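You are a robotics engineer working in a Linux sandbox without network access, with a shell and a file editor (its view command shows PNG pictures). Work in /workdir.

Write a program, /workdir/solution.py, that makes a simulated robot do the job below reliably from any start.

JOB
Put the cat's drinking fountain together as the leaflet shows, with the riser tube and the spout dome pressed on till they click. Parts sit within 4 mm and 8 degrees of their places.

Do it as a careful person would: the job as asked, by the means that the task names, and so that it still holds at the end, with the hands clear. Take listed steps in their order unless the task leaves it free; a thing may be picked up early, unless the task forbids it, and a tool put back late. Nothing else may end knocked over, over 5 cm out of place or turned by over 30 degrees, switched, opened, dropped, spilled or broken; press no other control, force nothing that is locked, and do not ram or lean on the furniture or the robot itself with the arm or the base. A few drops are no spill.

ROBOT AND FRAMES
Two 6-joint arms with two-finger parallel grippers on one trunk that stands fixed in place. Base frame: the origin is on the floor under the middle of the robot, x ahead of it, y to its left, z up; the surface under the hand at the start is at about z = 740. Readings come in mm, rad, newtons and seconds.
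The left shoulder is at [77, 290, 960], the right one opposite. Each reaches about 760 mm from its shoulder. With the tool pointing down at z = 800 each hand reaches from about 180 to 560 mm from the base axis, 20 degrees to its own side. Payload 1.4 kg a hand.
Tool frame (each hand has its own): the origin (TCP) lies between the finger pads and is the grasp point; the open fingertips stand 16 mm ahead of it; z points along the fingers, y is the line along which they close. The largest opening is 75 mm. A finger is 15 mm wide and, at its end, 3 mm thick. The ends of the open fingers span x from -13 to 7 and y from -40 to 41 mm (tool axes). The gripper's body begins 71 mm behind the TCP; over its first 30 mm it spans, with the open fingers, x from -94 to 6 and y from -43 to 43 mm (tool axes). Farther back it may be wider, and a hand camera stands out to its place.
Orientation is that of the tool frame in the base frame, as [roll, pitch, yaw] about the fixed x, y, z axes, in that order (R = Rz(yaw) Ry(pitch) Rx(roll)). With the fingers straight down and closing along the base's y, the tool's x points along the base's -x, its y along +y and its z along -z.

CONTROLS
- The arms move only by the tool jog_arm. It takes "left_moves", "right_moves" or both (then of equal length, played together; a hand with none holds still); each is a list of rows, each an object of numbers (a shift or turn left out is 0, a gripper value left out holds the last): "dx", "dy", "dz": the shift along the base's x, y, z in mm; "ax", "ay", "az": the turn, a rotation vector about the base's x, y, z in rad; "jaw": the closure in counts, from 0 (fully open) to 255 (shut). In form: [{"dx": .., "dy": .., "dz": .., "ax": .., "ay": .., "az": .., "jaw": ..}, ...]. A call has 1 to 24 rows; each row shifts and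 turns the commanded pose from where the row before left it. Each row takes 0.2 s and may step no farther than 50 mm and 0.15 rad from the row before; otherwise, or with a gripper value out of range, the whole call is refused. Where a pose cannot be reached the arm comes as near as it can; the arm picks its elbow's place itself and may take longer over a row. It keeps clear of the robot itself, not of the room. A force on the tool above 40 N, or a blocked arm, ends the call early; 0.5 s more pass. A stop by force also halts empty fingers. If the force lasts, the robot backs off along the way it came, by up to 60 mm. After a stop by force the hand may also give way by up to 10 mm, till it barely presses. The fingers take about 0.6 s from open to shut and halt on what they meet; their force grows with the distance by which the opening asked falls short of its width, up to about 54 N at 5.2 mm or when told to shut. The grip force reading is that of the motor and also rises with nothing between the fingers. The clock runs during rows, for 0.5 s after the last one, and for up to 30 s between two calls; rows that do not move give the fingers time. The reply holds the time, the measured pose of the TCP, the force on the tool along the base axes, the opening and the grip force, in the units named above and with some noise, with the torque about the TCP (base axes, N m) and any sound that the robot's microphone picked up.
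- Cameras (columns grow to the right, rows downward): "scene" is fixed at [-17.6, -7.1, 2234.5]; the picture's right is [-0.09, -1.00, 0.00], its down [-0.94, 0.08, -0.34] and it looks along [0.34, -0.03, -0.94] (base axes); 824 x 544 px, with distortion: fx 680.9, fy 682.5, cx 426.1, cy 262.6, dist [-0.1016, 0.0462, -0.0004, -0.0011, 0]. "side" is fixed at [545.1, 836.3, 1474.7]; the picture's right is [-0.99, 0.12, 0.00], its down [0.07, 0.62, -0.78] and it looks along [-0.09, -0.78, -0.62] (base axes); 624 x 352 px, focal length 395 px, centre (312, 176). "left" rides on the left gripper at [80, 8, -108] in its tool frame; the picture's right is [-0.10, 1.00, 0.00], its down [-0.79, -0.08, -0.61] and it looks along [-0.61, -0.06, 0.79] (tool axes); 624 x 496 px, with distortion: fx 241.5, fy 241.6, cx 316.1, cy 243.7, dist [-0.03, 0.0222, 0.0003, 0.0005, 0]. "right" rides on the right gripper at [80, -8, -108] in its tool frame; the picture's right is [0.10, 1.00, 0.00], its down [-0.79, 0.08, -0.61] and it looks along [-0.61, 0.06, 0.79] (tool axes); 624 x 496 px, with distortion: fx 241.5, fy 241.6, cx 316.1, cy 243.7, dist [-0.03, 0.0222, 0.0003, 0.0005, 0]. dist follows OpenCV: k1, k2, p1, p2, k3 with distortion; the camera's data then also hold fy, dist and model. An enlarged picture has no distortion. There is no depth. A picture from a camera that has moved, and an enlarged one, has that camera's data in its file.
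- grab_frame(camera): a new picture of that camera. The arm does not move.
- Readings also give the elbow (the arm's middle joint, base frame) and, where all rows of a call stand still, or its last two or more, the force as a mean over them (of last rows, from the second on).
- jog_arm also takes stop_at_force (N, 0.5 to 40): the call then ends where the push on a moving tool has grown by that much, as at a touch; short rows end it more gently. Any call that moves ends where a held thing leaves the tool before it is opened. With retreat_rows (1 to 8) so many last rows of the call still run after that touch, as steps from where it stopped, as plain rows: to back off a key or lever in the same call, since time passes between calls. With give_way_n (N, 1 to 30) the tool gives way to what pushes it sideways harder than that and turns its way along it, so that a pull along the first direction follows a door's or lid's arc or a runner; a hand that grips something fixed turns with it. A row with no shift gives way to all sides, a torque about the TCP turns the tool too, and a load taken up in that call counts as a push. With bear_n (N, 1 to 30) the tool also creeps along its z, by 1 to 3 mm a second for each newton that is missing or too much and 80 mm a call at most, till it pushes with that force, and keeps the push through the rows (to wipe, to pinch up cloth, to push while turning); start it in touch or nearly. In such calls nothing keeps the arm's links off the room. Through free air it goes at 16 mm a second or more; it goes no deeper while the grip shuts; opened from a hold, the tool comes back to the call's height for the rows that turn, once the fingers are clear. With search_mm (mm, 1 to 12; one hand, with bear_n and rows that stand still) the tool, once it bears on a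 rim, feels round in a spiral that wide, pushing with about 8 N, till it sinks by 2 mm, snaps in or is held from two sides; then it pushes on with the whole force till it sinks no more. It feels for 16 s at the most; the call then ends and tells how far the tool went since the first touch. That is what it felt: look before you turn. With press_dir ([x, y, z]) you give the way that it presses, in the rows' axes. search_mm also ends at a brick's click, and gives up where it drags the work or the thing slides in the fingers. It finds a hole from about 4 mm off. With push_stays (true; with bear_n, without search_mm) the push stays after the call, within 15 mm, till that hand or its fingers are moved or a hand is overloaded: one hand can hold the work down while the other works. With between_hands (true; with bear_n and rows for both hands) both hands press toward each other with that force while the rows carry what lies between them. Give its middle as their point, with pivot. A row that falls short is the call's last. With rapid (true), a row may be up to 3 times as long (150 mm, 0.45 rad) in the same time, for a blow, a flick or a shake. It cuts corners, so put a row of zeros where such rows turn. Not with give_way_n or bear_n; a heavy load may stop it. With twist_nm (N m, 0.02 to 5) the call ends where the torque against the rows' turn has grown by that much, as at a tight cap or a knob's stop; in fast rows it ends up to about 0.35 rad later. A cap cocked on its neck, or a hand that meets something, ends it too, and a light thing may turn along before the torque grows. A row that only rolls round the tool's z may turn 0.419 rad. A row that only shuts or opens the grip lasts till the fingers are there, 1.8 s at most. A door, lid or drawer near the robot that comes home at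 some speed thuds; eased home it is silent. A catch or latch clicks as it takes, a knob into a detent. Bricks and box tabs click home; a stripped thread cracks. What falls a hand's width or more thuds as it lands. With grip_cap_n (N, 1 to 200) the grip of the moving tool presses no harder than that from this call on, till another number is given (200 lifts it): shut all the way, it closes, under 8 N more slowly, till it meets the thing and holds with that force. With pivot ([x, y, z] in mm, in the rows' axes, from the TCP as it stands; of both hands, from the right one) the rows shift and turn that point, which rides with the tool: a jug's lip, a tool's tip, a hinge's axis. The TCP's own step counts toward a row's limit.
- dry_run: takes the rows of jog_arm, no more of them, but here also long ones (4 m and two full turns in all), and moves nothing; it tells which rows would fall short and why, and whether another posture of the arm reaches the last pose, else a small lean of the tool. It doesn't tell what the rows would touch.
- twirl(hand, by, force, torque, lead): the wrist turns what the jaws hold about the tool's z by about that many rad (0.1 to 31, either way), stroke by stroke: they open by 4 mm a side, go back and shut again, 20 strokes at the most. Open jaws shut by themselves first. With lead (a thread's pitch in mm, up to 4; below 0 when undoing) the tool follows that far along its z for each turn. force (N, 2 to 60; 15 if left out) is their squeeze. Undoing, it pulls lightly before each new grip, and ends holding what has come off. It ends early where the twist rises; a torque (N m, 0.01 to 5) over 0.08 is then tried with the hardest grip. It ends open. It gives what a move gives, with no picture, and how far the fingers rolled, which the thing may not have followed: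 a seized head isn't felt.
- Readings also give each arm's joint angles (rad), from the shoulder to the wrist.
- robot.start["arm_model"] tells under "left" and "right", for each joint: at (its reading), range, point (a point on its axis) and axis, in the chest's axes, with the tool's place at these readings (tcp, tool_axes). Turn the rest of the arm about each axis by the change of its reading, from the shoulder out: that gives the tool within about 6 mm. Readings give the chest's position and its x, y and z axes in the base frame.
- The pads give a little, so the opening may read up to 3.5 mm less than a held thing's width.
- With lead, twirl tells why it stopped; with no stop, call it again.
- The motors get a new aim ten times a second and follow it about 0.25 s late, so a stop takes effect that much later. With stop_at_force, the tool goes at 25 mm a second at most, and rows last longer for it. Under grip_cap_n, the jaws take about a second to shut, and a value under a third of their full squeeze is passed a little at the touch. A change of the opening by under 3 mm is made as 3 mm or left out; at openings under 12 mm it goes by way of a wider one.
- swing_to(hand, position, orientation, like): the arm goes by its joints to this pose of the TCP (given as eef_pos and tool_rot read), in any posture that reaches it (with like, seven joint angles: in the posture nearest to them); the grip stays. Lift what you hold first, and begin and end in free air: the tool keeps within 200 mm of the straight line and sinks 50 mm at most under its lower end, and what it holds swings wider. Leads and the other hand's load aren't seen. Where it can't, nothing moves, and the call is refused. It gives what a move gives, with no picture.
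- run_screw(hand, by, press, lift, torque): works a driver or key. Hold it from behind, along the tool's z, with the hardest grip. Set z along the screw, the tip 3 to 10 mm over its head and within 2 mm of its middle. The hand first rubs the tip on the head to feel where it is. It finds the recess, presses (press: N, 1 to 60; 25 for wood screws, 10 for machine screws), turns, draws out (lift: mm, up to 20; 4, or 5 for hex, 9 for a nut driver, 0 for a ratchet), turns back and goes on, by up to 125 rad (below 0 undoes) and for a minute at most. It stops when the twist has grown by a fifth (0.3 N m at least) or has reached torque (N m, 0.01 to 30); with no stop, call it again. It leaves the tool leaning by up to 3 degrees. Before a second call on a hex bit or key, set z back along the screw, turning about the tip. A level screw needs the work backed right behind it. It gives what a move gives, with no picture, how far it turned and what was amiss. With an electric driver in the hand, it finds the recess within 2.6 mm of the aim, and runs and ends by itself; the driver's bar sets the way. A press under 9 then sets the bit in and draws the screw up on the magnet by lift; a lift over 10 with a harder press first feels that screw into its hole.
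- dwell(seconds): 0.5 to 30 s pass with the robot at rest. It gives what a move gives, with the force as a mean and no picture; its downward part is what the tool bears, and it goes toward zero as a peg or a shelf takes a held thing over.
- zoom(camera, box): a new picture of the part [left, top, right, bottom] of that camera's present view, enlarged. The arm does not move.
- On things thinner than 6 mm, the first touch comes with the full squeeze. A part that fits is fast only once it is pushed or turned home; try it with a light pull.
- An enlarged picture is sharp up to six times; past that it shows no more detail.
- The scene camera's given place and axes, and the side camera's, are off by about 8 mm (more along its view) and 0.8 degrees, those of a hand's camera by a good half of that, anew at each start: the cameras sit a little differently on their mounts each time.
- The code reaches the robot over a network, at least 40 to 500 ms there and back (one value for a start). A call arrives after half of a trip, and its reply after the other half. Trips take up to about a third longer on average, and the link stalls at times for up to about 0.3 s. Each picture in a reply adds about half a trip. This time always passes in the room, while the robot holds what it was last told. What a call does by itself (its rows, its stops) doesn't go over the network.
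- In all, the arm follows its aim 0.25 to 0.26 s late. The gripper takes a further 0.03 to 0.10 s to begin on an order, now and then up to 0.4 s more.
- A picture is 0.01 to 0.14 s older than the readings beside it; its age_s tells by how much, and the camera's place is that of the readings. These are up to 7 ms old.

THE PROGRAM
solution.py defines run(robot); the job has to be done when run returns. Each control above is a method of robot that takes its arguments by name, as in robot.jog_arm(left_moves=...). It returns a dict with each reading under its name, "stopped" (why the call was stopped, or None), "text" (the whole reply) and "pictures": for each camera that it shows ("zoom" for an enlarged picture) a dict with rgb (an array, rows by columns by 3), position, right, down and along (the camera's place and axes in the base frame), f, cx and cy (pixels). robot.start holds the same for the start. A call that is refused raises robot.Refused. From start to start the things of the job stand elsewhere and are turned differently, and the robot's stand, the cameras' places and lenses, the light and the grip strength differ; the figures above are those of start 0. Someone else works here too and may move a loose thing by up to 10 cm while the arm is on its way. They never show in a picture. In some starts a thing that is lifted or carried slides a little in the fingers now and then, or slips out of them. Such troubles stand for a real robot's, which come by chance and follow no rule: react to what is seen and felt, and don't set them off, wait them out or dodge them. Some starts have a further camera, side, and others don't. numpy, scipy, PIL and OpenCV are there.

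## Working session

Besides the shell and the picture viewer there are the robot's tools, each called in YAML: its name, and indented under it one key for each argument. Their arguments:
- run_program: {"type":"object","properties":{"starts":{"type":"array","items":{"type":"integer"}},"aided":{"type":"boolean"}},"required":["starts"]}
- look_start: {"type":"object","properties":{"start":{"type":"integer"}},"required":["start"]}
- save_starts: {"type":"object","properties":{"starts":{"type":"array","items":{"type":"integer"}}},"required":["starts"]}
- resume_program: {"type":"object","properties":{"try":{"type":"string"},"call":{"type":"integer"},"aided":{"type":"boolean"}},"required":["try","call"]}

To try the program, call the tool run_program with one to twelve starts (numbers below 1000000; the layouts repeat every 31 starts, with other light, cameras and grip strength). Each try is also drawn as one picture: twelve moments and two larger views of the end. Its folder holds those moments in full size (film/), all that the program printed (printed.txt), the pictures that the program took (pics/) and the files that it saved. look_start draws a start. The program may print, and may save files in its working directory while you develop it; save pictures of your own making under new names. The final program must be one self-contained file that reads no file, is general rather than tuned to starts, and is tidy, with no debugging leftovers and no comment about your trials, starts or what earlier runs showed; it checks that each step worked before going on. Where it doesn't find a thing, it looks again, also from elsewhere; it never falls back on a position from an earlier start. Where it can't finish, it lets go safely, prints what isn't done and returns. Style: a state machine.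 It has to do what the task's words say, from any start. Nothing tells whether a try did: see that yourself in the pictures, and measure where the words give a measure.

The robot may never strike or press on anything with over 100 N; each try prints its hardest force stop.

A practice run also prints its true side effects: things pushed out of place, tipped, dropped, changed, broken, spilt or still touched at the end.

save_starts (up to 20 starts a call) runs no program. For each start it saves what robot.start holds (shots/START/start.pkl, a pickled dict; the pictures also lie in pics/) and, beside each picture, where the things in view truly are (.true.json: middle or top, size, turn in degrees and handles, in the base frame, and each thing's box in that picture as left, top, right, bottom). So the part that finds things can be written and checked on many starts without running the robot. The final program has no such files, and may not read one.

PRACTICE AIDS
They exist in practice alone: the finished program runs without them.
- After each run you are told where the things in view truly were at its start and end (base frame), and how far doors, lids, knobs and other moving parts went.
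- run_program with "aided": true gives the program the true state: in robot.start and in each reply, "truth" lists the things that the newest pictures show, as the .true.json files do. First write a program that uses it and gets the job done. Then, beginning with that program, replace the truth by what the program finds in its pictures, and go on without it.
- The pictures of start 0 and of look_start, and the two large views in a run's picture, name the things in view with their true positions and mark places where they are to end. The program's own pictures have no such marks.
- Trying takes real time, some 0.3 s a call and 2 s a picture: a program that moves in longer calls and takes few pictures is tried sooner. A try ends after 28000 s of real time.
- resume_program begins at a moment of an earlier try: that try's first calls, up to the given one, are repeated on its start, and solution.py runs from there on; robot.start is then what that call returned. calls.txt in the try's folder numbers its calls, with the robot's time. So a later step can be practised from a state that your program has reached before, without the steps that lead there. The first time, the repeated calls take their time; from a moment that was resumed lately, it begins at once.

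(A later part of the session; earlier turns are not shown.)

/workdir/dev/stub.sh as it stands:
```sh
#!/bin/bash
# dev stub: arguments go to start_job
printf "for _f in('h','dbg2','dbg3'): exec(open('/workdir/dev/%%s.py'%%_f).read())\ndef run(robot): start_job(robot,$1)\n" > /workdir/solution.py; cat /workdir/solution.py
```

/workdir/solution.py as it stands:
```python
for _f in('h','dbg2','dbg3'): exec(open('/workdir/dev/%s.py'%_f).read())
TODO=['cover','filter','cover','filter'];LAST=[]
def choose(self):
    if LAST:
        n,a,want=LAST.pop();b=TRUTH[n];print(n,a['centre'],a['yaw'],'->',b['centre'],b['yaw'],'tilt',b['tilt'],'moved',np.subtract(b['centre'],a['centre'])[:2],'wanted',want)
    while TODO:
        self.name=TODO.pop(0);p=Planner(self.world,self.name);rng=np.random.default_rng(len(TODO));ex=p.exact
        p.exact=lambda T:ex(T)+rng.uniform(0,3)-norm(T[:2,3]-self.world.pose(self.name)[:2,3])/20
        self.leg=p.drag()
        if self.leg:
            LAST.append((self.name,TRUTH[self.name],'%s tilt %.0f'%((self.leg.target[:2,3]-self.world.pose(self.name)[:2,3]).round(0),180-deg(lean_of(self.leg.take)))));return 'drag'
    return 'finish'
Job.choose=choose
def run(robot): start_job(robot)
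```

run_program:
  starts: [21,26,2]
  aided: true

```text
start 21: the program ran to its end; ended at 166 s after 88 calls; force stops 0; side effects: none; picture: runs/042_start21/film.png
truly, at the start (base frame, mm): fountain tank middle [438.0, 30.0, 782.0], turned 178.0 degrees; fountain pump middle [252.0, 58.0, 763.0], turned -149.0 degrees; foam block middle [316.0, -105.0, 755.0], turned 42.0 degrees; pump cover middle [410.0, 187.0, 760.0], turned -79.0 degrees; filter deck middle [314.0, 377.0, 752.0], turned -75.0 degrees; carbon filter middle [258.0, 203.0, 749.0], turned 82.0 degrees; drinking plate middle [461.0, -334.0, 754.0], turned 28.0 degrees; riser tube middle [273.0, -211.0, 790.0], turned -80.0 degrees; spout dome middle [454.0, -172.0, 757.0], turned -139.0 degrees; drying stand middle [280.0, -250.0, 753.0], turned -80.0 degrees
truly, at the end (base frame, mm): fountain tank middle [438.0, 30.0, 782.0], turned 178.0 degrees; fountain pump middle [252.0, 58.0, 763.0], turned -149.0 degrees; foam block middle [316.0, -105.0, 755.0], turned 42.0 degrees; pump cover middle [394.0, 245.0, 760.0], turned -80.0 degrees; filter deck middle [314.0, 377.0, 752.0], turned -75.0 degrees; carbon filter middle [271.0, 223.0, 749.0], turned 82.0 degrees; drinking plate middle [461.0, -334.0, 754.0], turned 28.0 degrees; riser tube middle [273.0, -211.0, 790.0], turned -80.0 degrees; spout dome middle [454.0, -172.0, 757.0], turned -139.0 degrees; drying stand middle [280.0, -250.0, 753.0], turned -80.0 degrees
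cover [410.0, 187.0, 760.0] -79.0 -> [391.0, 187.0, 760.0] -79.0 tilt 0 moved [-19.   0.] wanted [-70.   0.] tilt 18
filter [258.0, 203.0, 749.0] 82.0 -> [307.0, 170.0, 749.0] 82.0 tilt 0 moved [ 49. -33.] wanted [ 49. -49.] tilt 36
cover [391.0, 187.0, 760.0] -79.0 -> [394.0, 245.0, 760.0] -80.0 tilt 0 moved [ 3. 58.] wanted [ 0. 70.] tilt 18
filter [307.0, 170.0, 749.0] 82.0 -> [271.0, 223.0, 749.0] 82.0 tilt 0 moved [-36.  53.] wanted [-49.  49.] tilt 36
Not fitted: pump, foam, cover, riser, deck, filter, plate, dome
end 88 calls []

start 26: the program ran to its end; ended at 180 s after 84 calls; force stops 0; side effects: none; picture: runs/042_start26/film.png
truly, at the start (base frame, mm): fountain tank middle [557.0, 163.0, 782.0], turned -87.0 degrees; fountain pump middle [401.0, 216.0, 763.0], turned 100.0 degrees; foam block middle [415.0, 49.0, 755.0], turned -172.0 degrees; pump cover middle [582.0, -5.0, 760.0], turned 135.0 degrees; filter deck middle [541.0, 409.0, 752.0], turned -29.0 degrees; carbon filter middle [355.0, 421.0, 749.0], turned 163.0 degrees; drinking plate middle [536.0, -242.0, 754.0], turned 172.0 degrees; riser tube middle [354.0, -127.0, 790.0], turned -82.0 degrees; spout dome middle [315.0, -216.0, 760.0], turned -86.0 degrees; drying stand middle [360.0, -166.0, 753.0], turned -82.0 degrees
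truly, at the end (base frame, mm): fountain tank middle [557.0, 163.0, 782.0], turned -87.0 degrees; fountain pump middle [401.0, 216.0, 763.0], turned 100.0 degrees; foam block middle [415.0, 49.0, 755.0], turned -172.0 degrees; pump cover middle [520.0, 3.0, 760.0], turned 133.0 degrees; filter deck middle [542.0, 408.0, 752.0], turned -29.0 degrees; carbon filter middle [388.0, 367.0, 749.0], turned 165.0 degrees; drinking plate middle [536.0, -242.0, 754.0], turned 172.0 degrees; riser tube middle [354.0, -127.0, 790.0], turned -82.0 degrees; spout dome middle [315.0, -216.0, 760.0], turned -86.0 degrees; drying stand middle [360.0, -166.0, 753.0], turned -82.0 degrees
cover [582.0, -5.0, 760.0] 135.0 -> [548.0, -42.0, 760.0] 135.0 tilt 0 moved [-34. -37.] wanted [-49. -49.] tilt 36
filter [355.0, 421.0, 749.0] 163.0 -> [383.0, 426.0, 749.0] 163.0 tilt 0 moved [28.  5.] wanted [40.  0.] tilt 0
cover [548.0, -42.0, 760.0] 135.0 -> [520.0, 3.0, 760.0] 133.0 tilt 0 moved [-28.  45.] wanted [-49.  49.] tilt 36
filter [383.0, 426.0, 749.0] 163.0 -> [388.0, 367.0, 749.0] 165.0 tilt 0 moved [  5. -59.] wanted [  0. -70.] tilt 0
Not fitted: pump, foam, cover, riser, deck, filter, plate, dome
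end 84 calls []

start 2: the program ran to its end; ended at 139 s after 71 calls; force stops 0; side effects: none; picture: runs/042_start2/film.png
truly, at the start (base frame, mm): fountain tank middle [476.0, 165.0, 782.0], turned 134.0 degrees; fountain pump middle [539.0, 318.0, 763.0], turned -91.0 degrees; foam block middle [448.0, -57.0, 755.0], turned 128.0 degrees; pump cover middle [666.0, 325.0, 760.0], turned 35.0 degrees; filter deck middle [564.0, 537.0, 752.0], turned -21.0 degrees; carbon filter middle [440.0, 381.0, 749.0], turned -33.0 degrees; drinking plate middle [606.0, -109.0, 754.0], turned 47.0 degrees; riser tube middle [377.0, -45.0, 790.0], turned -90.0 degrees; spout dome middle [559.0, -284.0, 757.0], turned -97.0 degrees; drying stand middle [377.0, -85.0, 753.0], turned -90.0 degrees
truly, at the end (base frame, mm): fountain tank middle [476.0, 165.0, 782.0], turned 134.0 degrees; fountain pump middle [539.0, 318.0, 763.0], turned -91.0 degrees; foam block middle [448.0, -57.0, 755.0], turned 128.0 degrees; pump cover middle [621.0, 266.0, 760.0], turned 37.0 degrees; filter deck middle [564.0, 537.0, 752.0], turned -21.0 degrees; carbon filter middle [471.0, 423.0, 749.0], turned -34.0 degrees; drinking plate middle [606.0, -109.0, 754.0], turned 47.0 degrees; riser tube middle [377.0, -45.0, 790.0], turned -90.0 degrees; spout dome middle [559.0, -284.0, 757.0], turned -97.0 degrees; drying stand middle [377.0, -85.0, 753.0], turned -90.0 degrees
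cover [666.0, 325.0, 760.0] 35.0 -> [632.0, 284.0, 760.0] 36.0 tilt 0 moved [-34. -41.] wanted [-49. -49.] tilt 36
filter [440.0, 381.0, 749.0] -33.0 -> [465.0, 360.0, 749.0] -33.0 tilt 0 moved [ 25. -21.] wanted [ 28. -28.] tilt 18
cover [632.0, 284.0, 760.0] 36.0 -> [621.0, 266.0, 760.0] 37.0 tilt 0 moved [-11. -18.] wanted [-28. -28.] tilt 36
filter [465.0, 360.0, 749.0] -33.0 -> [471.0, 423.0, 749.0] -34.0 tilt 0 moved [ 6. 63.] wanted [ 0. 70.] tilt 18
Not fitted: pump, foam, cover, riser, deck, filter, plate, dome
end 71 calls []
```

```bash
cd /workdir; wc -l /tmp/s1.txt; grep -v "ok legs [0-9]* [0-9]*s tank \[[-0-9. ]*\]  $" /tmp/s1.txt | cut -c1-260
```

```text
24 /tmp/s1.txt
93 ok legs 12 34s tank [474.  47.] {'foam: no route': 1} ['moved pump to [486. -55.]', 'moved dome to [ 421. -184.]']
95 ok legs 11 22s tank [454.  81.] {'cover: no route': 1} ['moved pump to [540. 298.]', 'moved cover to [693. 266.]']
98 ok legs 16 35s tank [533.  -1.] {'foam: no route': 3} ['moved cover to [387.  90.]', 'moved foam to [548. 135.]']
103 ok legs 12 22s tank [377.  50.] {'cover: no route': 1} ['moved foam to [311.  48.]', 'moved plate to [ 627. -197.]']
110 ok legs 11 25s tank [472.  47.] {'foam: no route': 3} ['moved pump to [572. 384.]', 'moved cover to [324. 129.]']
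```

```bash
cd /workdir; dev/stub.sh ""; mkdir -p bak/g; cp dev/p[0-9]_*.py bak/g/
```

```text
for _f in('h','dbg2','dbg3'): exec(open('/workdir/dev/%s.py'%_f).read())
def run(robot): start_job(robot,)
```

run_program:
  starts: [51,52,53,54,55,56,57,58,59,60,61,27]
  aided: true

```text
start 51: the program ran to its end; ended at 739 s after 406 calls; force stops 0; side effects: none; picture: runs/043_start51/film.png
truly, at the start (base frame, mm): fountain tank middle [393.0, -1.0, 782.0], turned -7.0 degrees; fountain pump middle [552.0, -131.0, 763.0], turned 40.0 degrees; foam block middle [316.0, -368.0, 755.0], turned 69.0 degrees; pump cover middle [460.0, 188.0, 760.0], turned -25.0 degrees; filter deck middle [617.0, 417.0, 752.0], turned 3.0 degrees; carbon filter middle [646.0, 137.0, 749.0], turned -40.0 degrees; drinking plate middle [612.0, -370.0, 754.0], turned -177.0 degrees; riser tube middle [431.0, -322.0, 790.0], turned -100.0 degrees; spout dome middle [453.0, -185.0, 757.0], turned -108.0 degrees; drying stand middle [424.0, -361.0, 753.0], turned -100.0 degrees
truly, at the end (base frame, mm): fountain tank middle [432.0, -15.0, 782.0], turned 31.0 degrees; fountain pump middle [417.0, 10.0, 767.0], turned 31.0 degrees; foam block middle [435.0, -19.0, 759.0], turned -149.0 degrees; pump cover middle [424.0, -2.0, 764.0], turned 31.0 degrees; filter deck middle [432.0, -13.0, 806.0], turned 31.0 degrees; carbon filter middle [446.0, -37.0, 806.0], turned 31.0 degrees; drinking plate middle [431.0, -13.0, 833.0], turned 31.0 degrees; riser tube middle [413.0, 17.0, 821.0], turned -79.0 degrees; spout dome middle [413.0, 17.0, 866.0], turned -87.0 degrees; drying stand middle [423.0, -361.0, 753.0], turned -99.0 degrees
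pump: the grip is wrong
foam: not where expected: foam
The fountain is put together.
end 406 calls ['pump', 'foam', 'cover', 'riser', 'deck', 'filter', 'plate', 'dome']

start 52: the program ran to its end; ended at 495 s after 312 calls; force stops 0; side effects: none; picture: runs/043_start52/film.png
truly, at the start (base frame, mm): fountain tank middle [438.0, 30.0, 782.0], turned 178.0 degrees; fountain pump middle [252.0, 58.0, 763.0], turned -149.0 degrees; foam block middle [316.0, -105.0, 755.0], turned 42.0 degrees; pump cover middle [410.0, 187.0, 760.0], turned -79.0 degrees; filter deck middle [314.0, 377.0, 752.0], turned -75.0 degrees; carbon filter middle [258.0, 203.0, 749.0], turned 82.0 degrees; drinking plate middle [461.0, -334.0, 754.0], turned 28.0 degrees; riser tube middle [273.0, -211.0, 790.0], turned -80.0 degrees; spout dome middle [454.0, -172.0, 757.0], turned -139.0 degrees; drying stand middle [280.0, -250.0, 753.0], turned -80.0 degrees
truly, at the end (base frame, mm): fountain tank middle [438.0, 30.0, 782.0], turned 178.0 degrees; fountain pump middle [437.0, 2.0, 767.0], turned 178.0 degrees; foam block middle [438.0, 35.0, 759.0], turned -2.0 degrees; pump cover middle [438.0, 15.0, 764.0], turned 177.0 degrees; filter deck middle [437.0, 29.0, 806.0], turned 177.0 degrees; carbon filter middle [439.0, 57.0, 806.0], turned 177.0 degrees; drinking plate middle [438.0, 29.0, 833.0], turned 177.0 degrees; riser tube middle [436.0, -6.0, 821.0], turned -159.0 degrees; spout dome middle [436.0, -6.0, 866.0], turned -142.0 degrees; drying stand middle [280.0, -251.0, 753.0], turned -80.0 degrees
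plate: not where expected: plate
The fountain is put together.
end 312 calls ['pump', 'foam', 'cover', 'riser', 'deck', 'filter', 'plate', 'dome']

start 53: the program ran to its end; ended at 512 s after 309 calls; force stops 0; side effects: none; picture: runs/043_start53/film.png
truly, at the start (base frame, mm): fountain tank middle [440.0, -3.0, 782.0], turned 147.0 degrees; fountain pump middle [403.0, 224.0, 763.0], turned 38.0 degrees; foam block middle [468.0, -165.0, 755.0], turned 134.0 degrees; pump cover middle [257.0, -116.0, 760.0], turned 130.0 degrees; filter deck middle [504.0, 379.0, 752.0], turned 108.0 degrees; carbon filter middle [543.0, 190.0, 749.0], turned 85.0 degrees; drinking plate middle [533.0, -329.0, 754.0], turned -56.0 degrees; riser tube middle [289.0, -273.0, 790.0], turned -83.0 degrees; spout dome middle [224.0, -323.0, 757.0], turned -86.0 degrees; drying stand middle [293.0, -312.0, 753.0], turned -83.0 degrees
truly, at the end (base frame, mm): fountain tank middle [440.0, -3.0, 782.0], turned 147.0 degrees; fountain pump middle [425.0, -27.0, 767.0], turned 147.0 degrees; foam block middle [443.0, 2.0, 759.0], turned 146.0 degrees; pump cover middle [432.0, -16.0, 764.0], turned 147.0 degrees; filter deck middle [440.0, -4.0, 806.0], turned 147.0 degrees; carbon filter middle [455.0, 19.0, 806.0], turned 147.0 degrees; drinking plate middle [439.0, -4.0, 833.0], turned 147.0 degrees; riser tube middle [420.0, -34.0, 821.0], turned -85.0 degrees; spout dome middle [420.0, -34.0, 866.0], turned 34.0 degrees; drying stand middle [292.0, -312.0, 753.0], turned -83.0 degrees
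foam: not where expected: foam
The fountain is put together.
end 309 calls ['pump', 'foam', 'cover', 'riser', 'deck', 'filter', 'plate', 'dome']

start 54: the program ran to its end; ended at 638 s after 359 calls; force stops 1, the hardest at 40 N; side effects: none; picture: runs/043_start54/film.png
truly, at the start (base frame, mm): fountain tank middle [537.0, -82.0, 782.0], turned -24.0 degrees; fountain pump middle [296.0, 45.0, 763.0], turned 39.0 degrees; foam block middle [291.0, -200.0, 755.0], turned 36.0 degrees; pump cover middle [309.0, -119.0, 760.0], turned -173.0 degrees; filter deck middle [514.0, 378.0, 752.0], turned 153.0 degrees; carbon filter middle [448.0, 105.0, 749.0], turned 104.0 degrees; drinking plate middle [598.0, -432.0, 754.0], turned 120.0 degrees; riser tube middle [321.0, -301.0, 790.0], turned -88.0 degrees; spout dome middle [281.0, -382.0, 760.0], turned -88.0 degrees; drying stand middle [322.0, -341.0, 753.0], turned -88.0 degrees
truly, at the end (base frame, mm): fountain tank middle [475.0, -75.0, 782.0], turned 76.0 degrees; fountain pump middle [448.0, -68.0, 767.0], turned 76.0 degrees; foam block middle [481.0, -76.0, 759.0], turned -104.0 degrees; pump cover middle [461.0, -71.0, 764.0], turned 75.0 degrees; filter deck middle [475.0, -74.0, 806.0], turned 76.0 degrees; carbon filter middle [503.0, -81.0, 806.0], turned 76.0 degrees; drinking plate middle [475.0, -74.0, 833.0], turned 76.0 degrees; riser tube middle [440.0, -66.0, 821.0], turned -73.0 degrees; spout dome middle [440.0, -66.0, 866.0], turned 151.0 degrees; drying stand middle [322.0, -341.0, 753.0], turned -88.0 degrees
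foam: stopped in row 3 (right hand): the force on the tool passed its limit at 40 N (the readings are from after the stop); the commanded pose is now the measured one
filter: stopped in row 7 (right hand): the held thing left the tool; the commanded pose is now the measured one
The fountain is put together.
end 359 calls ['pump', 'foam', 'cover', 'riser', 'deck', 'filter', 'plate', 'dome']

start 55: the program ran to its end; ended at 1088 s after 529 calls; force stops 0; side effects: cat dome on the floor; picture: runs/043_start55/film.png
truly, at the start (base frame, mm): fountain tank middle [478.0, 48.0, 782.0], turned -84.0 degrees; fountain pump middle [326.0, 259.0, 763.0], turned -82.0 degrees; foam block middle [316.0, -1.0, 755.0], turned -71.0 degrees; pump cover middle [441.0, 232.0, 760.0], turned -161.0 degrees; filter deck middle [641.0, 473.0, 752.0], turned 36.0 degrees; carbon filter middle [339.0, 515.0, 749.0], turned -91.0 degrees; drinking plate middle [488.0, -241.0, 754.0], turned 143.0 degrees; riser tube middle [329.0, -158.0, 790.0], turned -94.0 degrees; spout dome middle [303.0, -401.0, 757.0], turned -89.0 degrees; drying stand middle [326.0, -198.0, 753.0], turned -94.0 degrees
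truly, at the end (base frame, mm): fountain tank middle [446.0, 63.0, 782.0], turned 167.0 degrees; fountain pump middle [440.0, 35.0, 767.0], turned 167.0 degrees; foam block middle [447.0, 67.0, 759.0], turned 167.0 degrees; pump cover middle [443.0, 47.0, 764.0], turned 167.0 degrees; filter deck middle [446.0, 61.0, 806.0], turned 167.0 degrees; carbon filter middle [452.0, 89.0, 806.0], turned 167.0 degrees; drinking plate middle [445.0, 62.0, 833.0], turned 167.0 degrees; riser tube middle [438.0, 27.0, 821.0], turned -79.0 degrees; spout dome middle [-3.0, -512.0, 20.0], turned -48.0 degrees; drying stand middle [325.0, -198.0, 753.0], turned -94.0 degrees
dome: stopped in row 9 (right hand): the held thing left the tool; the commanded pose is now the measured one
Not fitted: dome
end 529 calls ['pump', 'foam', 'cover', 'riser', 'deck', 'filter', 'plate']

start 56: the program ran to its end; ended at 620 s after 352 calls; force stops 1, the hardest at 40 N; side effects: none; picture: runs/043_start56/film.png
truly, at the start (base frame, mm): fountain tank middle [538.0, -65.0, 782.0], turned 180.0 degrees; fountain pump middle [323.0, -2.0, 763.0], turned -96.0 degrees; foam block middle [314.0, -97.0, 755.0], turned 55.0 degrees; pump cover middle [460.0, 93.0, 760.0], turned -1.0 degrees; filter deck middle [507.0, 295.0, 752.0], turned 165.0 degrees; carbon filter middle [311.0, 208.0, 749.0], turned 22.0 degrees; drinking plate middle [592.0, -325.0, 754.0], turned -90.0 degrees; riser tube middle [418.0, -323.0, 790.0], turned -56.0 degrees; spout dome middle [333.0, -214.0, 757.0], turned 109.0 degrees; drying stand middle [441.0, -356.0, 753.0], turned -56.0 degrees
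truly, at the end (base frame, mm): fountain tank middle [464.0, -136.0, 782.0], turned 31.0 degrees; fountain pump middle [449.0, -112.0, 767.0], turned 31.0 degrees; foam block middle [467.0, -141.0, 759.0], turned -148.0 degrees; pump cover middle [456.0, -123.0, 764.0], turned 31.0 degrees; filter deck middle [465.0, -135.0, 806.0], turned 31.0 degrees; carbon filter middle [479.0, -159.0, 806.0], turned 32.0 degrees; drinking plate middle [464.0, -135.0, 833.0], turned 31.0 degrees; riser tube middle [445.0, -105.0, 821.0], turned -28.0 degrees; spout dome middle [445.0, -105.0, 866.0], turned -162.0 degrees; drying stand middle [440.0, -356.0, 753.0], turned -56.0 degrees
foam: stopped in row 3 (right hand): the force on the tool passed its limit at 40 N (the readings are from after the stop); the commanded pose is now the measured one
The fountain is put together.
end 352 calls ['pump', 'foam', 'cover', 'riser', 'deck', 'filter', 'plate', 'dome']

start 57: the program ran to its end; ended at 676 s after 364 calls; force stops 0; side effects: none; picture: runs/043_start57/film.png
truly, at the start (base frame, mm): fountain tank middle [557.0, 162.0, 782.0], turned -87.0 degrees; fountain pump middle [401.0, 216.0, 763.0], turned 100.0 degrees; foam block middle [415.0, 49.0, 755.0], turned -172.0 degrees; pump cover middle [582.0, -5.0, 760.0], turned 135.0 degrees; filter deck middle [541.0, 409.0, 752.0], turned -29.0 degrees; carbon filter middle [355.0, 421.0, 749.0], turned 163.0 degrees; drinking plate middle [536.0, -242.0, 754.0], turned 172.0 degrees; riser tube middle [354.0, -127.0, 790.0], turned -82.0 degrees; spout dome middle [315.0, -216.0, 760.0], turned -86.0 degrees; drying stand middle [360.0, -166.0, 753.0], turned -82.0 degrees
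truly, at the end (base frame, mm): fountain tank middle [532.0, 161.0, 782.0], turned 164.0 degrees; fountain pump middle [524.0, 133.0, 767.0], turned 164.0 degrees; foam block middle [533.0, 166.0, 759.0], turned 163.0 degrees; pump cover middle [528.0, 147.0, 764.0], turned 163.0 degrees; filter deck middle [532.0, 160.0, 806.0], turned 164.0 degrees; carbon filter middle [541.0, 187.0, 806.0], turned 164.0 degrees; drinking plate middle [533.0, 160.0, 833.0], turned 164.0 degrees; riser tube middle [522.0, 126.0, 821.0], turned -59.0 degrees; spout dome middle [522.0, 126.0, 866.0], turned -29.0 degrees; drying stand middle [358.0, -164.0, 753.0], turned -81.0 degrees
The fountain is put together.
end 364 calls ['pump', 'foam', 'cover', 'riser', 'deck', 'filter', 'plate', 'dome']

start 58: the program ran to its end; ended at 640 s after 366 calls; force stops 1, the hardest at 40 N; side effects: none; picture: runs/043_start58/film.png
truly, at the start (base frame, mm): fountain tank middle [485.0, 58.0, 782.0], turned 173.0 degrees; fountain pump middle [320.0, 203.0, 763.0], turned 141.0 degrees; foam block middle [328.0, -282.0, 755.0], turned -179.0 degrees; pump cover middle [454.0, 268.0, 760.0], turned 107.0 degrees; filter deck middle [525.0, 487.0, 752.0], turned 93.0 degrees; carbon filter middle [246.0, 507.0, 749.0], turned 26.0 degrees; drinking plate middle [545.0, -197.0, 754.0], turned -18.0 degrees; riser tube middle [318.0, -91.0, 790.0], turned -56.0 degrees; spout dome middle [227.0, -129.0, 757.0], turned -148.0 degrees; drying stand middle [340.0, -124.0, 753.0], turned -56.0 degrees
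truly, at the end (base frame, mm): fountain tank middle [356.0, 42.0, 782.0], turned 148.0 degrees; fountain pump middle [341.0, 18.0, 767.0], turned 147.0 degrees; foam block middle [359.0, 47.0, 759.0], turned -32.0 degrees; pump cover middle [348.0, 29.0, 764.0], turned 148.0 degrees; filter deck middle [355.0, 42.0, 806.0], turned 148.0 degrees; carbon filter middle [370.0, 66.0, 806.0], turned -31.0 degrees; drinking plate middle [355.0, 42.0, 833.0], turned 148.0 degrees; riser tube middle [337.0, 11.0, 821.0], turned -118.0 degrees; spout dome middle [337.0, 11.0, 866.0], turned 76.0 degrees; drying stand middle [339.0, -122.0, 753.0], turned -56.0 degrees
foam: stopped in row 5 (right hand): the force on the tool passed its limit at 40 N (the readings are from after the stop); the commanded pose is now the measured one
filter: stopped in row 6 (left hand): the held thing left the tool; the commanded pose is now the measured one
dome: not where expected: dome
The fountain is put together.
end 366 calls ['pump', 'foam', 'cover', 'riser', 'deck', 'filter', 'plate', 'dome']

start 59: the program ran to its end; ended at 593 s after 355 calls; force stops 0; side effects: none; picture: runs/043_start59/film.png
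truly, at the start (base frame, mm): fountain tank middle [487.0, 64.0, 782.0], turned -2.0 degrees; fountain pump middle [307.0, 173.0, 763.0], turned 172.0 degrees; foam block middle [250.0, 60.0, 755.0], turned 70.0 degrees; pump cover middle [455.0, -172.0, 760.0], turned -164.0 degrees; filter deck middle [498.0, 268.0, 752.0], turned -28.0 degrees; carbon filter middle [255.0, 373.0, 749.0], turned -48.0 degrees; drinking plate middle [472.0, -366.0, 754.0], turned 151.0 degrees; riser tube middle [275.0, -355.0, 790.0], turned -111.0 degrees; spout dome middle [290.0, -437.0, 760.0], turned -87.0 degrees; drying stand middle [260.0, -392.0, 753.0], turned -111.0 degrees
truly, at the end (base frame, mm): fountain tank middle [376.0, -28.0, 782.0], turned 44.0 degrees; fountain pump middle [357.0, -7.0, 767.0], turned 43.0 degrees; foam block middle [380.0, -31.0, 759.0], turned 43.0 degrees; pump cover middle [366.0, -16.0, 764.0], turned 43.0 degrees; filter deck middle [377.0, -27.0, 806.0], turned 44.0 degrees; carbon filter middle [396.0, -47.0, 806.0], turned 44.0 degrees; drinking plate middle [376.0, -27.0, 833.0], turned 44.0 degrees; riser tube middle [351.0, -1.0, 821.0], turned -83.0 degrees; spout dome middle [351.0, -1.0, 866.0], turned -2.0 degrees; drying stand middle [260.0, -392.0, 753.0], turned -111.0 degrees
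The fountain is put together.
end 355 calls ['pump', 'foam', 'cover', 'riser', 'deck', 'filter', 'plate', 'dome']

start 60: the program ran to its end; ended at 562 s after 332 calls; force stops 0; side effects: none; picture: runs/043_start60/film.png
truly, at the start (base frame, mm): fountain tank middle [488.0, 99.0, 782.0], turned -89.0 degrees; fountain pump middle [588.0, 277.0, 763.0], turned 0.0 degrees; foam block middle [321.0, -38.0, 755.0], turned 58.0 degrees; pump cover middle [477.0, 270.0, 760.0], turned 164.0 degrees; filter deck middle [621.0, 436.0, 752.0], turned 27.0 degrees; carbon filter middle [377.0, 450.0, 749.0], turned 31.0 degrees; drinking plate middle [558.0, -149.0, 754.0], turned 54.0 degrees; riser tube middle [320.0, -216.0, 790.0], turned -75.0 degrees; spout dome middle [330.0, -113.0, 757.0], turned -46.0 degrees; drying stand middle [331.0, -255.0, 753.0], turned -75.0 degrees
truly, at the end (base frame, mm): fountain tank middle [386.0, 112.0, 782.0], turned -29.0 degrees; fountain pump middle [401.0, 137.0, 767.0], turned -29.0 degrees; foam block middle [385.0, 108.0, 759.0], turned 151.0 degrees; pump cover middle [394.0, 126.0, 764.0], turned -29.0 degrees; filter deck middle [388.0, 113.0, 806.0], turned -29.0 degrees; carbon filter middle [375.0, 88.0, 806.0], turned -30.0 degrees; drinking plate middle [388.0, 113.0, 833.0], turned -29.0 degrees; riser tube middle [405.0, 144.0, 821.0], turned -37.0 degrees; spout dome middle [405.0, 144.0, 866.0], turned -14.0 degrees; drying stand middle [329.0, -251.0, 753.0], turned -74.0 degrees
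pump: not where expected: tank
The fountain is put together.
end 332 calls ['pump', 'foam', 'cover', 'riser', 'deck', 'filter', 'plate', 'dome']

start 61: the program ran to its end; ended at 564 s after 354 calls; force stops 0; side effects: none; picture: runs/043_start61/film.png
truly, at the start (base frame, mm): fountain tank middle [441.0, -38.0, 782.0], turned 113.0 degrees; fountain pump middle [455.0, 198.0, 763.0], turned -33.0 degrees; foam block middle [289.0, -17.0, 755.0], turned 56.0 degrees; pump cover middle [275.0, 361.0, 760.0], turned -28.0 degrees; filter deck middle [500.0, 362.0, 752.0], turned 45.0 degrees; carbon filter middle [283.0, 156.0, 749.0], turned -40.0 degrees; drinking plate middle [459.0, -305.0, 754.0], turned -140.0 degrees; riser tube middle [242.0, -204.0, 790.0], turned -63.0 degrees; spout dome middle [269.0, -92.0, 757.0], turned 177.0 degrees; drying stand middle [260.0, -239.0, 753.0], turned -63.0 degrees; leaflet middle [721.0, -3.0, 873.0], turned -97.0 degrees
truly, at the end (base frame, mm): fountain tank middle [427.0, 39.0, 782.0], turned 133.0 degrees; fountain pump middle [407.0, 20.0, 767.0], turned 133.0 degrees; foam block middle [431.0, 43.0, 759.0], turned 133.0 degrees; pump cover middle [417.0, 29.0, 764.0], turned 133.0 degrees; filter deck middle [427.0, 40.0, 806.0], turned 133.0 degrees; carbon filter middle [448.0, 58.0, 806.0], turned -47.0 degrees; drinking plate middle [427.0, 38.0, 833.0], turned 133.0 degrees; riser tube middle [401.0, 15.0, 821.0], turned -139.0 degrees; spout dome middle [401.0, 15.0, 866.0], turned -138.0 degrees; drying stand middle [260.0, -239.0, 753.0], turned -63.0 degrees
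The fountain is put together.
end 354 calls ['pump', 'foam', 'cover', 'riser', 'deck', 'filter', 'plate', 'dome']

start 27: the program ran to its end; ended at 554 s after 340 calls; force stops 0; side effects: none; picture: runs/043_start27/film.png
truly, at the start (base frame, mm): fountain tank middle [485.0, 58.0, 782.0], turned 173.0 degrees; fountain pump middle [320.0, 203.0, 763.0], turned 141.0 degrees; foam block middle [328.0, -282.0, 755.0], turned -179.0 degrees; pump cover middle [454.0, 268.0, 760.0], turned 107.0 degrees; filter deck middle [525.0, 487.0, 752.0], turned 93.0 degrees; carbon filter middle [246.0, 507.0, 749.0], turned 26.0 degrees; drinking plate middle [545.0, -197.0, 754.0], turned -18.0 degrees; riser tube middle [318.0, -91.0, 790.0], turned -56.0 degrees; spout dome middle [227.0, -129.0, 757.0], turned -148.0 degrees; drying stand middle [340.0, -124.0, 753.0], turned -56.0 degrees
truly, at the end (base frame, mm): fountain tank middle [356.0, 41.0, 782.0], turned 148.0 degrees; fountain pump middle [340.0, 17.0, 767.0], turned 147.0 degrees; foam block middle [358.0, 46.0, 759.0], turned 148.0 degrees; pump cover middle [348.0, 27.0, 764.0], turned 148.0 degrees; filter deck middle [355.0, 41.0, 806.0], turned 148.0 degrees; carbon filter middle [370.0, 65.0, 806.0], turned -32.0 degrees; drinking plate middle [355.0, 40.0, 833.0], turned 148.0 degrees; riser tube middle [336.0, 10.0, 821.0], turned -95.0 degrees; spout dome middle [336.0, 10.0, 866.0], turned 47.0 degrees; drying stand middle [339.0, -122.0, 753.0], turned -56.0 degrees
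The fountain is put together.
end 340 calls ['pump', 'foam', 'cover', 'riser', 'deck', 'filter', 'plate', 'dome']
```

```bash
cd /workdir; awk '/plan dome/{f=1} f' runs/043_start55/log.txt | head -42 | cut -c1-230; for s in 54 56 58; do grep -B7 -A3 "passed its limit" runs/043_start$s/log.txt | head -11 | cut -c1-220; echo; done
```

```text
== #287 t=479 real=1030 plan dome 
== #287 t=479 real=1032 approach dome 
  #290 see right dome m=0.86 sh=1.00 d=[-1.7 -3.5  1.2 -0.3  0.2 -0.2] sd=[1.4 1.0 1.0 0.4 0.4 0.2] 2.3s
  #291 move r [ -4.5  -0.8 -29.6  -0.2   1.5  -0.1] -> [ 0.8 -0.6  1.3 -0.1 -0.3  0.0] F [ 0.4 -0.6  0.1] calls 1 
== #291 t=492 real=1047 take dome true c=[303.0, -401.0, 757.0] yaw=-89.0 tilt=0 z=[740.0, 774.0] | est [ 290.1 -405.9  741.3] yaw 9.0 lean 0.1
  #292 see right dome m=0.62 sh=1.00 d=[-0.6 -0.6 -0.5 -0.1  0.3 -0.0] sd=[1.0 0.8 0.7 0.4 0.4 0.2] 0.2s
  #293 move r [ -0.6  -0.0 -28.0  -0.1   0.0  -0.0] -> [ 0.3 -0.3 -0.4 -0.2 -0.2 -0.0] F [-0.1 -0.5  0.7] calls 1 
  #294 see right dome m=0.59 sh=1.00 d=[-0.8 -0.6  0.1 -0.1  0.2 -0.1] sd=[1.0 0.7 0.6 0.2 0.3 0.2] 0.2s
  #295 right {} F [-1.1, 0.9, -0.1] op 48.3 55.1 | 
  #296 move r [ 0.0  0.0 35.0  0.0  0.0  0.0] -> [-1.0  0.5 -1.9  0.2  0.4  0.0] F [-0.1 -0.3 -1.2] calls 1 
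  #297 see right dome m=0.48 sh=0.82 d=[0.1 0.3 0.5 0.0 0.2 0.0] sd=[1.0 1.5 1.1 1.5 1.5 1.5] 1.2s
== #297 t=497 real=1059 carry dome true c=[305.0, -401.0, 794.0] yaw=-89.0 tilt=0 z=[777.0, 811.0] | est [ 290.9 -407.4  778.8] yaw 9.0 lean 0.5
  #298 right {} F [-2.1, -0.4, -0.4] op 0.0 38.6 | stopped in row 9 (right hand): the held thing left the tool; the commanded pose is now the measured one
!! setback stopped in row 9 (right hand): the held thing left the tool; the commanded pose is now the measured one
== #298 t=500 real=1064 recover dome true c=[259.0, -311.0, 760.0] yaw=90.0 tilt=53 z=[727.0, 793.0] | est [ 387.1 -323.5  808.1] yaw 48.0 lean 4.5
  !! TRUTH moved dome [259.0, -311.0, 760.0] 90.0 -> [-3.0, -513.0, 21.0] -48.0 #299
  #299 right {} F [0.0, -0.1, 1.1] op 0.0 38.7 | heard: thud
  #302 move r [ 0.0  0.0 62.5  0.0  0.0  0.0] -> [-0.3 -0.2  1.7 -0.0 -0.1  0.0] F [ 1.   0.1 -0.9] calls 1 
== #302 t=506 real=1069 survey dome 
  #305 see right tank m=0.53 sh=0.21 d=[ 1.9  1.4  2.5  0.1 -0.3  0.1] sd=[2.0 1.4 1.4 0.1 0.2 0.3] 1.4s
  #305 see right plate m=0.26 sh=0.27 d=[-1.1  0.5 -1.6  0.0  0.3  0.1] sd=[0.7 0.6 0.6 0.2 0.2 0.2] 0.3s
  #316 see right plate m=0.68 sh=0.12 d=[ 1.1 -0.7  0.2 -0.0 -0.1 -0.1] sd=[1.7 1.5 1.4 0.2 0.3 0.3] 0.6s
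  #318 see right tank m=0.70 sh=0.33 d=[-0.7  0.1 -0.4 -0.0  0.1  0.0] sd=[1.6 1.5 1.6 0.2 0.2 0.3] 0.3s
  #318 see right plate m=0.68 sh=0.55 d=[-0.1 -0.5 -1.5  0.0  0.1 -0.1] sd=[0.5 0.5 0.7 0.2 0.2 0.2] 0.1s
  #318 see right riser m=0.72 sh=0.44 d=[-0.0  0.0 -0.1 -0.0  0.0 -0.0] sd=[0.5 0.5 0.4 0.2 0.2 1.1] 0.1s
  #321 see left tank m=0.94 sh=0.27 d=[ 0.6  0.6  0.1  0.0 -0.0  0.1] sd=[1.6 1.5 1.3 0.2 0.2 0.3] 0.7s
  #321 see left plate m=0.66 sh=0.90 d=[-0.1  0.3 -1.1 -0.0  0.1  0.0] sd=[0.5 0.4 0.7 0.2 0.2 0.2] 0.2s
  #321 see left riser m=0.74 sh=0.44 d=[-0.1 -0.0 -0.1  0.0 -0.0 -0.0] sd=[0.4 0.4 0.4 0.2 0.2 1.1] 0.1s
  #323 see left tank m=0.92 sh=0.22 d=[-0.9  1.9 -1.9  0.2  0.2  0.1] sd=[1.7 1.3 1.2 0.1 0.2 0.2] 0.2s
  #323 see left plate m=0.75 sh=0.48 d=[-0.2 -0.1 -1.2 -0.1  0.1  0.0] sd=[0.5 0.4 0.6 0.2 0.2 0.2] 0.1s
  #326 see right tank m=0.47 sh=0.24 d=[-0.6 -0.1 -0.2 -0.0  0.0  0.0] sd=[1.9 1.4 1.3 0.1 0.2 0.2] 1.1s
  #326 see right plate m=0.63 sh=0.41 d=[-0.0 -0.2 -2.6  0.0  0.3 -0.1] sd=[0.6 0.6 0.6 0.2 0.2 0.2] 0.2s
  #326 see right riser m=0.63 sh=0.29 d=[-0.0  0.0 -0.1 -0.0 -0.0  0.0] sd=[0.5 0.6 0.4 0.2 0.2 1.1] 0.1s
  #328 see right tank m=0.88 sh=0.16 d=[ 1.2 -0.8  0.1 -0.0 -0.1 -0.1] sd=[1.6 1.2 1.2 0.1 0.2 0.2] 0.4s
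  #328 see right plate m=0.74 sh=0.58 d=[ 0.2  0.1 -0.2 -0.1  0.0 -0.0] sd=[0.5 0.5 0.7 0.1 0.1 0.2] 0.3s
  #328 see right riser m=0.78 sh=0.44 d=[ 0.0  0.0 -0.2  0.0 -0.0  0.0] sd=[0.3 0.4 0.4 0.2 0.2 1.1] 0.2s
  #331 see left plate m=0.78 sh=0.71 d=[ 1.1 -0.3  0.5  0.0 -0.2 -0.1] sd=[1.3 1.1 1.1 0.2 0.2 0.2] 0.2s
  #331 see left riser m=0.83 sh=0.44 d=[-0.1  0.1 -0.2  0.0 -0.0 -0.0] sd=[0.3 0.4 0.3 0.2 0.2 1.1] 0.0s
== #336 t=587 real=1187 inspect dome 
== #336 t=587 real=1187 choose dome 
  KNOW tank true c=[446.0, 63.0, 782.0] yaw=167.0 tilt=0 z=[740.0, 825.0] | est [447.9  53.1 739.9] yaw 165.3 lean 0.2 
  KNOW pump true c=[440.0, 35.0, 767.0] yaw=167.0 tilt=0 z=[744.0, 790.0] | est [441.3  25.6 743.8] yaw 165.1 lean 0.4 
  #102 see right stand m=0.44 sh=0.43 d=[ 0.1 -0.0  0.1 -0.1  0.0  0.0] sd=[0.2 0.3 0.4 0.2 0.3 0.1] 0.2s
  #102 see right foam m=0.68 sh=1.00 d=[-0.1 -0.3 -0.1 -0.1 -0.1  0.1] sd=[0.3 0.3 0.4 0.2 0.2 0.2] 0.0s
  #103 move r [ -0.2  -0.6 -28.6  -0.1   0.1   0.1] -> [ 0.5 -0.2  0.3  0.2 -0.4 -0.0] F [0.2 0.1 0.7] calls 1 
== #103 t=190 real=461 take foam true c=[291.0, -200.0, 755.0] yaw=36.0 tilt=0 z=[740.0, 770.0] | est [ 292.6 -201.6  739.6] yaw 35.2 lean 0.1
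  #104 see right foam m=0.64 sh=1.00 d=[-0.2 -0.6 -0.4 -0.1  0.1  0.0] sd=[1.0 0.8 0.6 0.2 0.3 0.2] 0.1s
  #105 move r [  0.9  -0.5 -22.1   0.1  -0.5  -0.2] -> [ 0.3 -0.5 -0.3 -0.0 -0.1  0.0] F [ 0.6 -0.2  0.3] calls 1 
  #106 see right foam m=0.59 sh=1.00 d=[-0.1 -0.2 -0.4 -0.0  0.0 -0.0] sd=[0.9 0.7 0.5 0.2 0.2 0.2] 0.2s
  #107 right {} F [0.0, -1.0, 0.4] op 24.4 46.1 | stops so far: 1, the hardest at 40 N stopped in row 3 (right hand): the force on the tool passed its limit at 40 N (the readings are from after the stop); the commanded p
!! setback stopped in row 3 (right hand): the force on the tool passed its limit at 40 N (the readings are from after the stop); the commanded pose is now the measured one
== #107 t=193 real=468 recover foam true c=[291.0, -201.0, 755.0] yaw=36.0 tilt=0 z=[740.0, 770.0] | est [ 292.6 -201.8  739.4] yaw 35.3 lean 0.2
  #108 right {} F [1.2, 2.5, 0.7] op 23.8 52.6 | stops so far: 1, the hardest at 40 N

  #107 see right stand m=0.66 sh=0.21 d=[-0.1 -0.1 -0.1  0.0 -0.0 -0.0] sd=[0.5 0.6 0.6 0.2 0.2 0.2] 0.1s
  #107 see right foam m=0.71 sh=1.00 d=[-0.1 -0.5 -0.6 -0.1 -0.2  0.0] sd=[0.5 0.5 0.5 0.3 0.3 0.3] 0.1s
  #108 move r [ -0.8  -0.6 -28.4  -0.1  -0.3  -0.3] -> [-1.3 -0.5 -0.3 -0.1  0.2  0.5] F [0.5 0.1 0.2] calls 1 
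== #108 t=196 real=481 take foam true c=[314.0, -97.0, 755.0] yaw=55.0 tilt=0 z=[740.0, 770.0] | est [ 306.3 -105.   739.9] yaw 53.7 lean 0.3
  #109 see right foam m=0.67 sh=1.00 d=[ 0.2  0.2 -0.3 -0.0 -0.0 -0.0] sd=[0.9 0.9 0.7 0.3 0.3 0.3] 0.1s
  #110 move r [ -1.1  -0.6 -22.8  -0.1   0.1   0.4] -> [-0.1  0.5 -0.2  0.1 -0.1  0.2] F [0.  0.3 0.6] calls 1 
  #111 see right foam m=0.55 sh=1.00 d=[ 0.3 -0.2  0.2  0.0 -0.0 -0.0] sd=[0.8 0.8 0.6 0.2 0.3 0.3] 0.8s
  #112 right {} F [0.1, -0.2, 0.1] op 24.2 43.4 | stops so far: 1, the hardest at 40 N stopped in row 3 (right hand): the force on the tool passed its limit at 40 N (the readings are from after the stop); the commanded p
!! setback stopped in row 3 (right hand): the force on the tool passed its limit at 40 N (the readings are from after the stop); the commanded pose is now the measured one
== #112 t=199 real=490 recover foam true c=[314.0, -98.0, 755.0] yaw=55.0 tilt=0 z=[740.0, 770.0] | est [ 306.3 -105.1  739.9] yaw 53.7 lean 0.3
  #113 right {} F [-0.1, -0.1, 0.5] op 23.8 52.6 | stops so far: 1, the hardest at 40 N

  #94 right {} F [0.3, 0.1, 0.0] op 63.5 0.1 | head pan, tilt: [0.34, 1.117]
  #94 move r [  0.3   5.4 -24.0  -0.1   0.1  -0.3] -> [-0.0 -1.0  0.3 -0.1  0.2 -0.5] F [0.3 0.1 0. ] calls 1 
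== #94 t=173 real=400 take foam true c=[328.0, -282.0, 755.0] yaw=-179.0 tilt=0 z=[740.0, 770.0] | est [ 333.7 -272.7  740.5] yaw 2.6 lean 0.2
  #95 see right foam m=0.58 sh=1.00 d=[-0.1  1.0 -0.5  0.2  0.1  0.0] sd=[1.1 0.7 0.6 0.3 0.4 0.7] 0.3s
  #96 right {} F [-1.2, -0.1, 1.0] op 63.5 0.1 | head pan, tilt: [0.34, 1.117]
  #96 move r [  0.4  -0.4 -22.2   0.1   0.1  -0.5] -> [-0.0  0.1  0.8 -0.1 -0.2  0.1] F [-1.2 -0.1  1. ] calls 1 
  #97 see right foam m=0.54 sh=1.00 d=[ 0.1  0.1 -0.4 -0.0  0.1 -0.0] sd=[1.0 0.6 0.5 0.3 0.3 0.4] 0.2s
  #98 right {} F [-0.3, -0.1, 0.1] op 23.9 50.2 | head pan, tilt: [0.34, 1.117] stops so far: 1, the hardest at 40 N stopped in row 5 (right hand): the force on the tool passed its limit at 40 N (the readings are from af
!! setback stopped in row 5 (right hand): the force on the tool passed its limit at 40 N (the readings are from after the stop); the commanded pose is now the measured one
== #98 t=177 real=409 recover foam true c=[330.0, -284.0, 756.0] yaw=-179.0 tilt=1 z=[740.0, 771.0] | est [ 333.5 -272.5  740.3] yaw 2.5 lean 0.2
  #99 right {} F [-0.5, 0.5, -0.8] op 23.9 50.7 | head pan, tilt: [0.34, 1.117] stops so far: 1, the hardest at 40 N
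```

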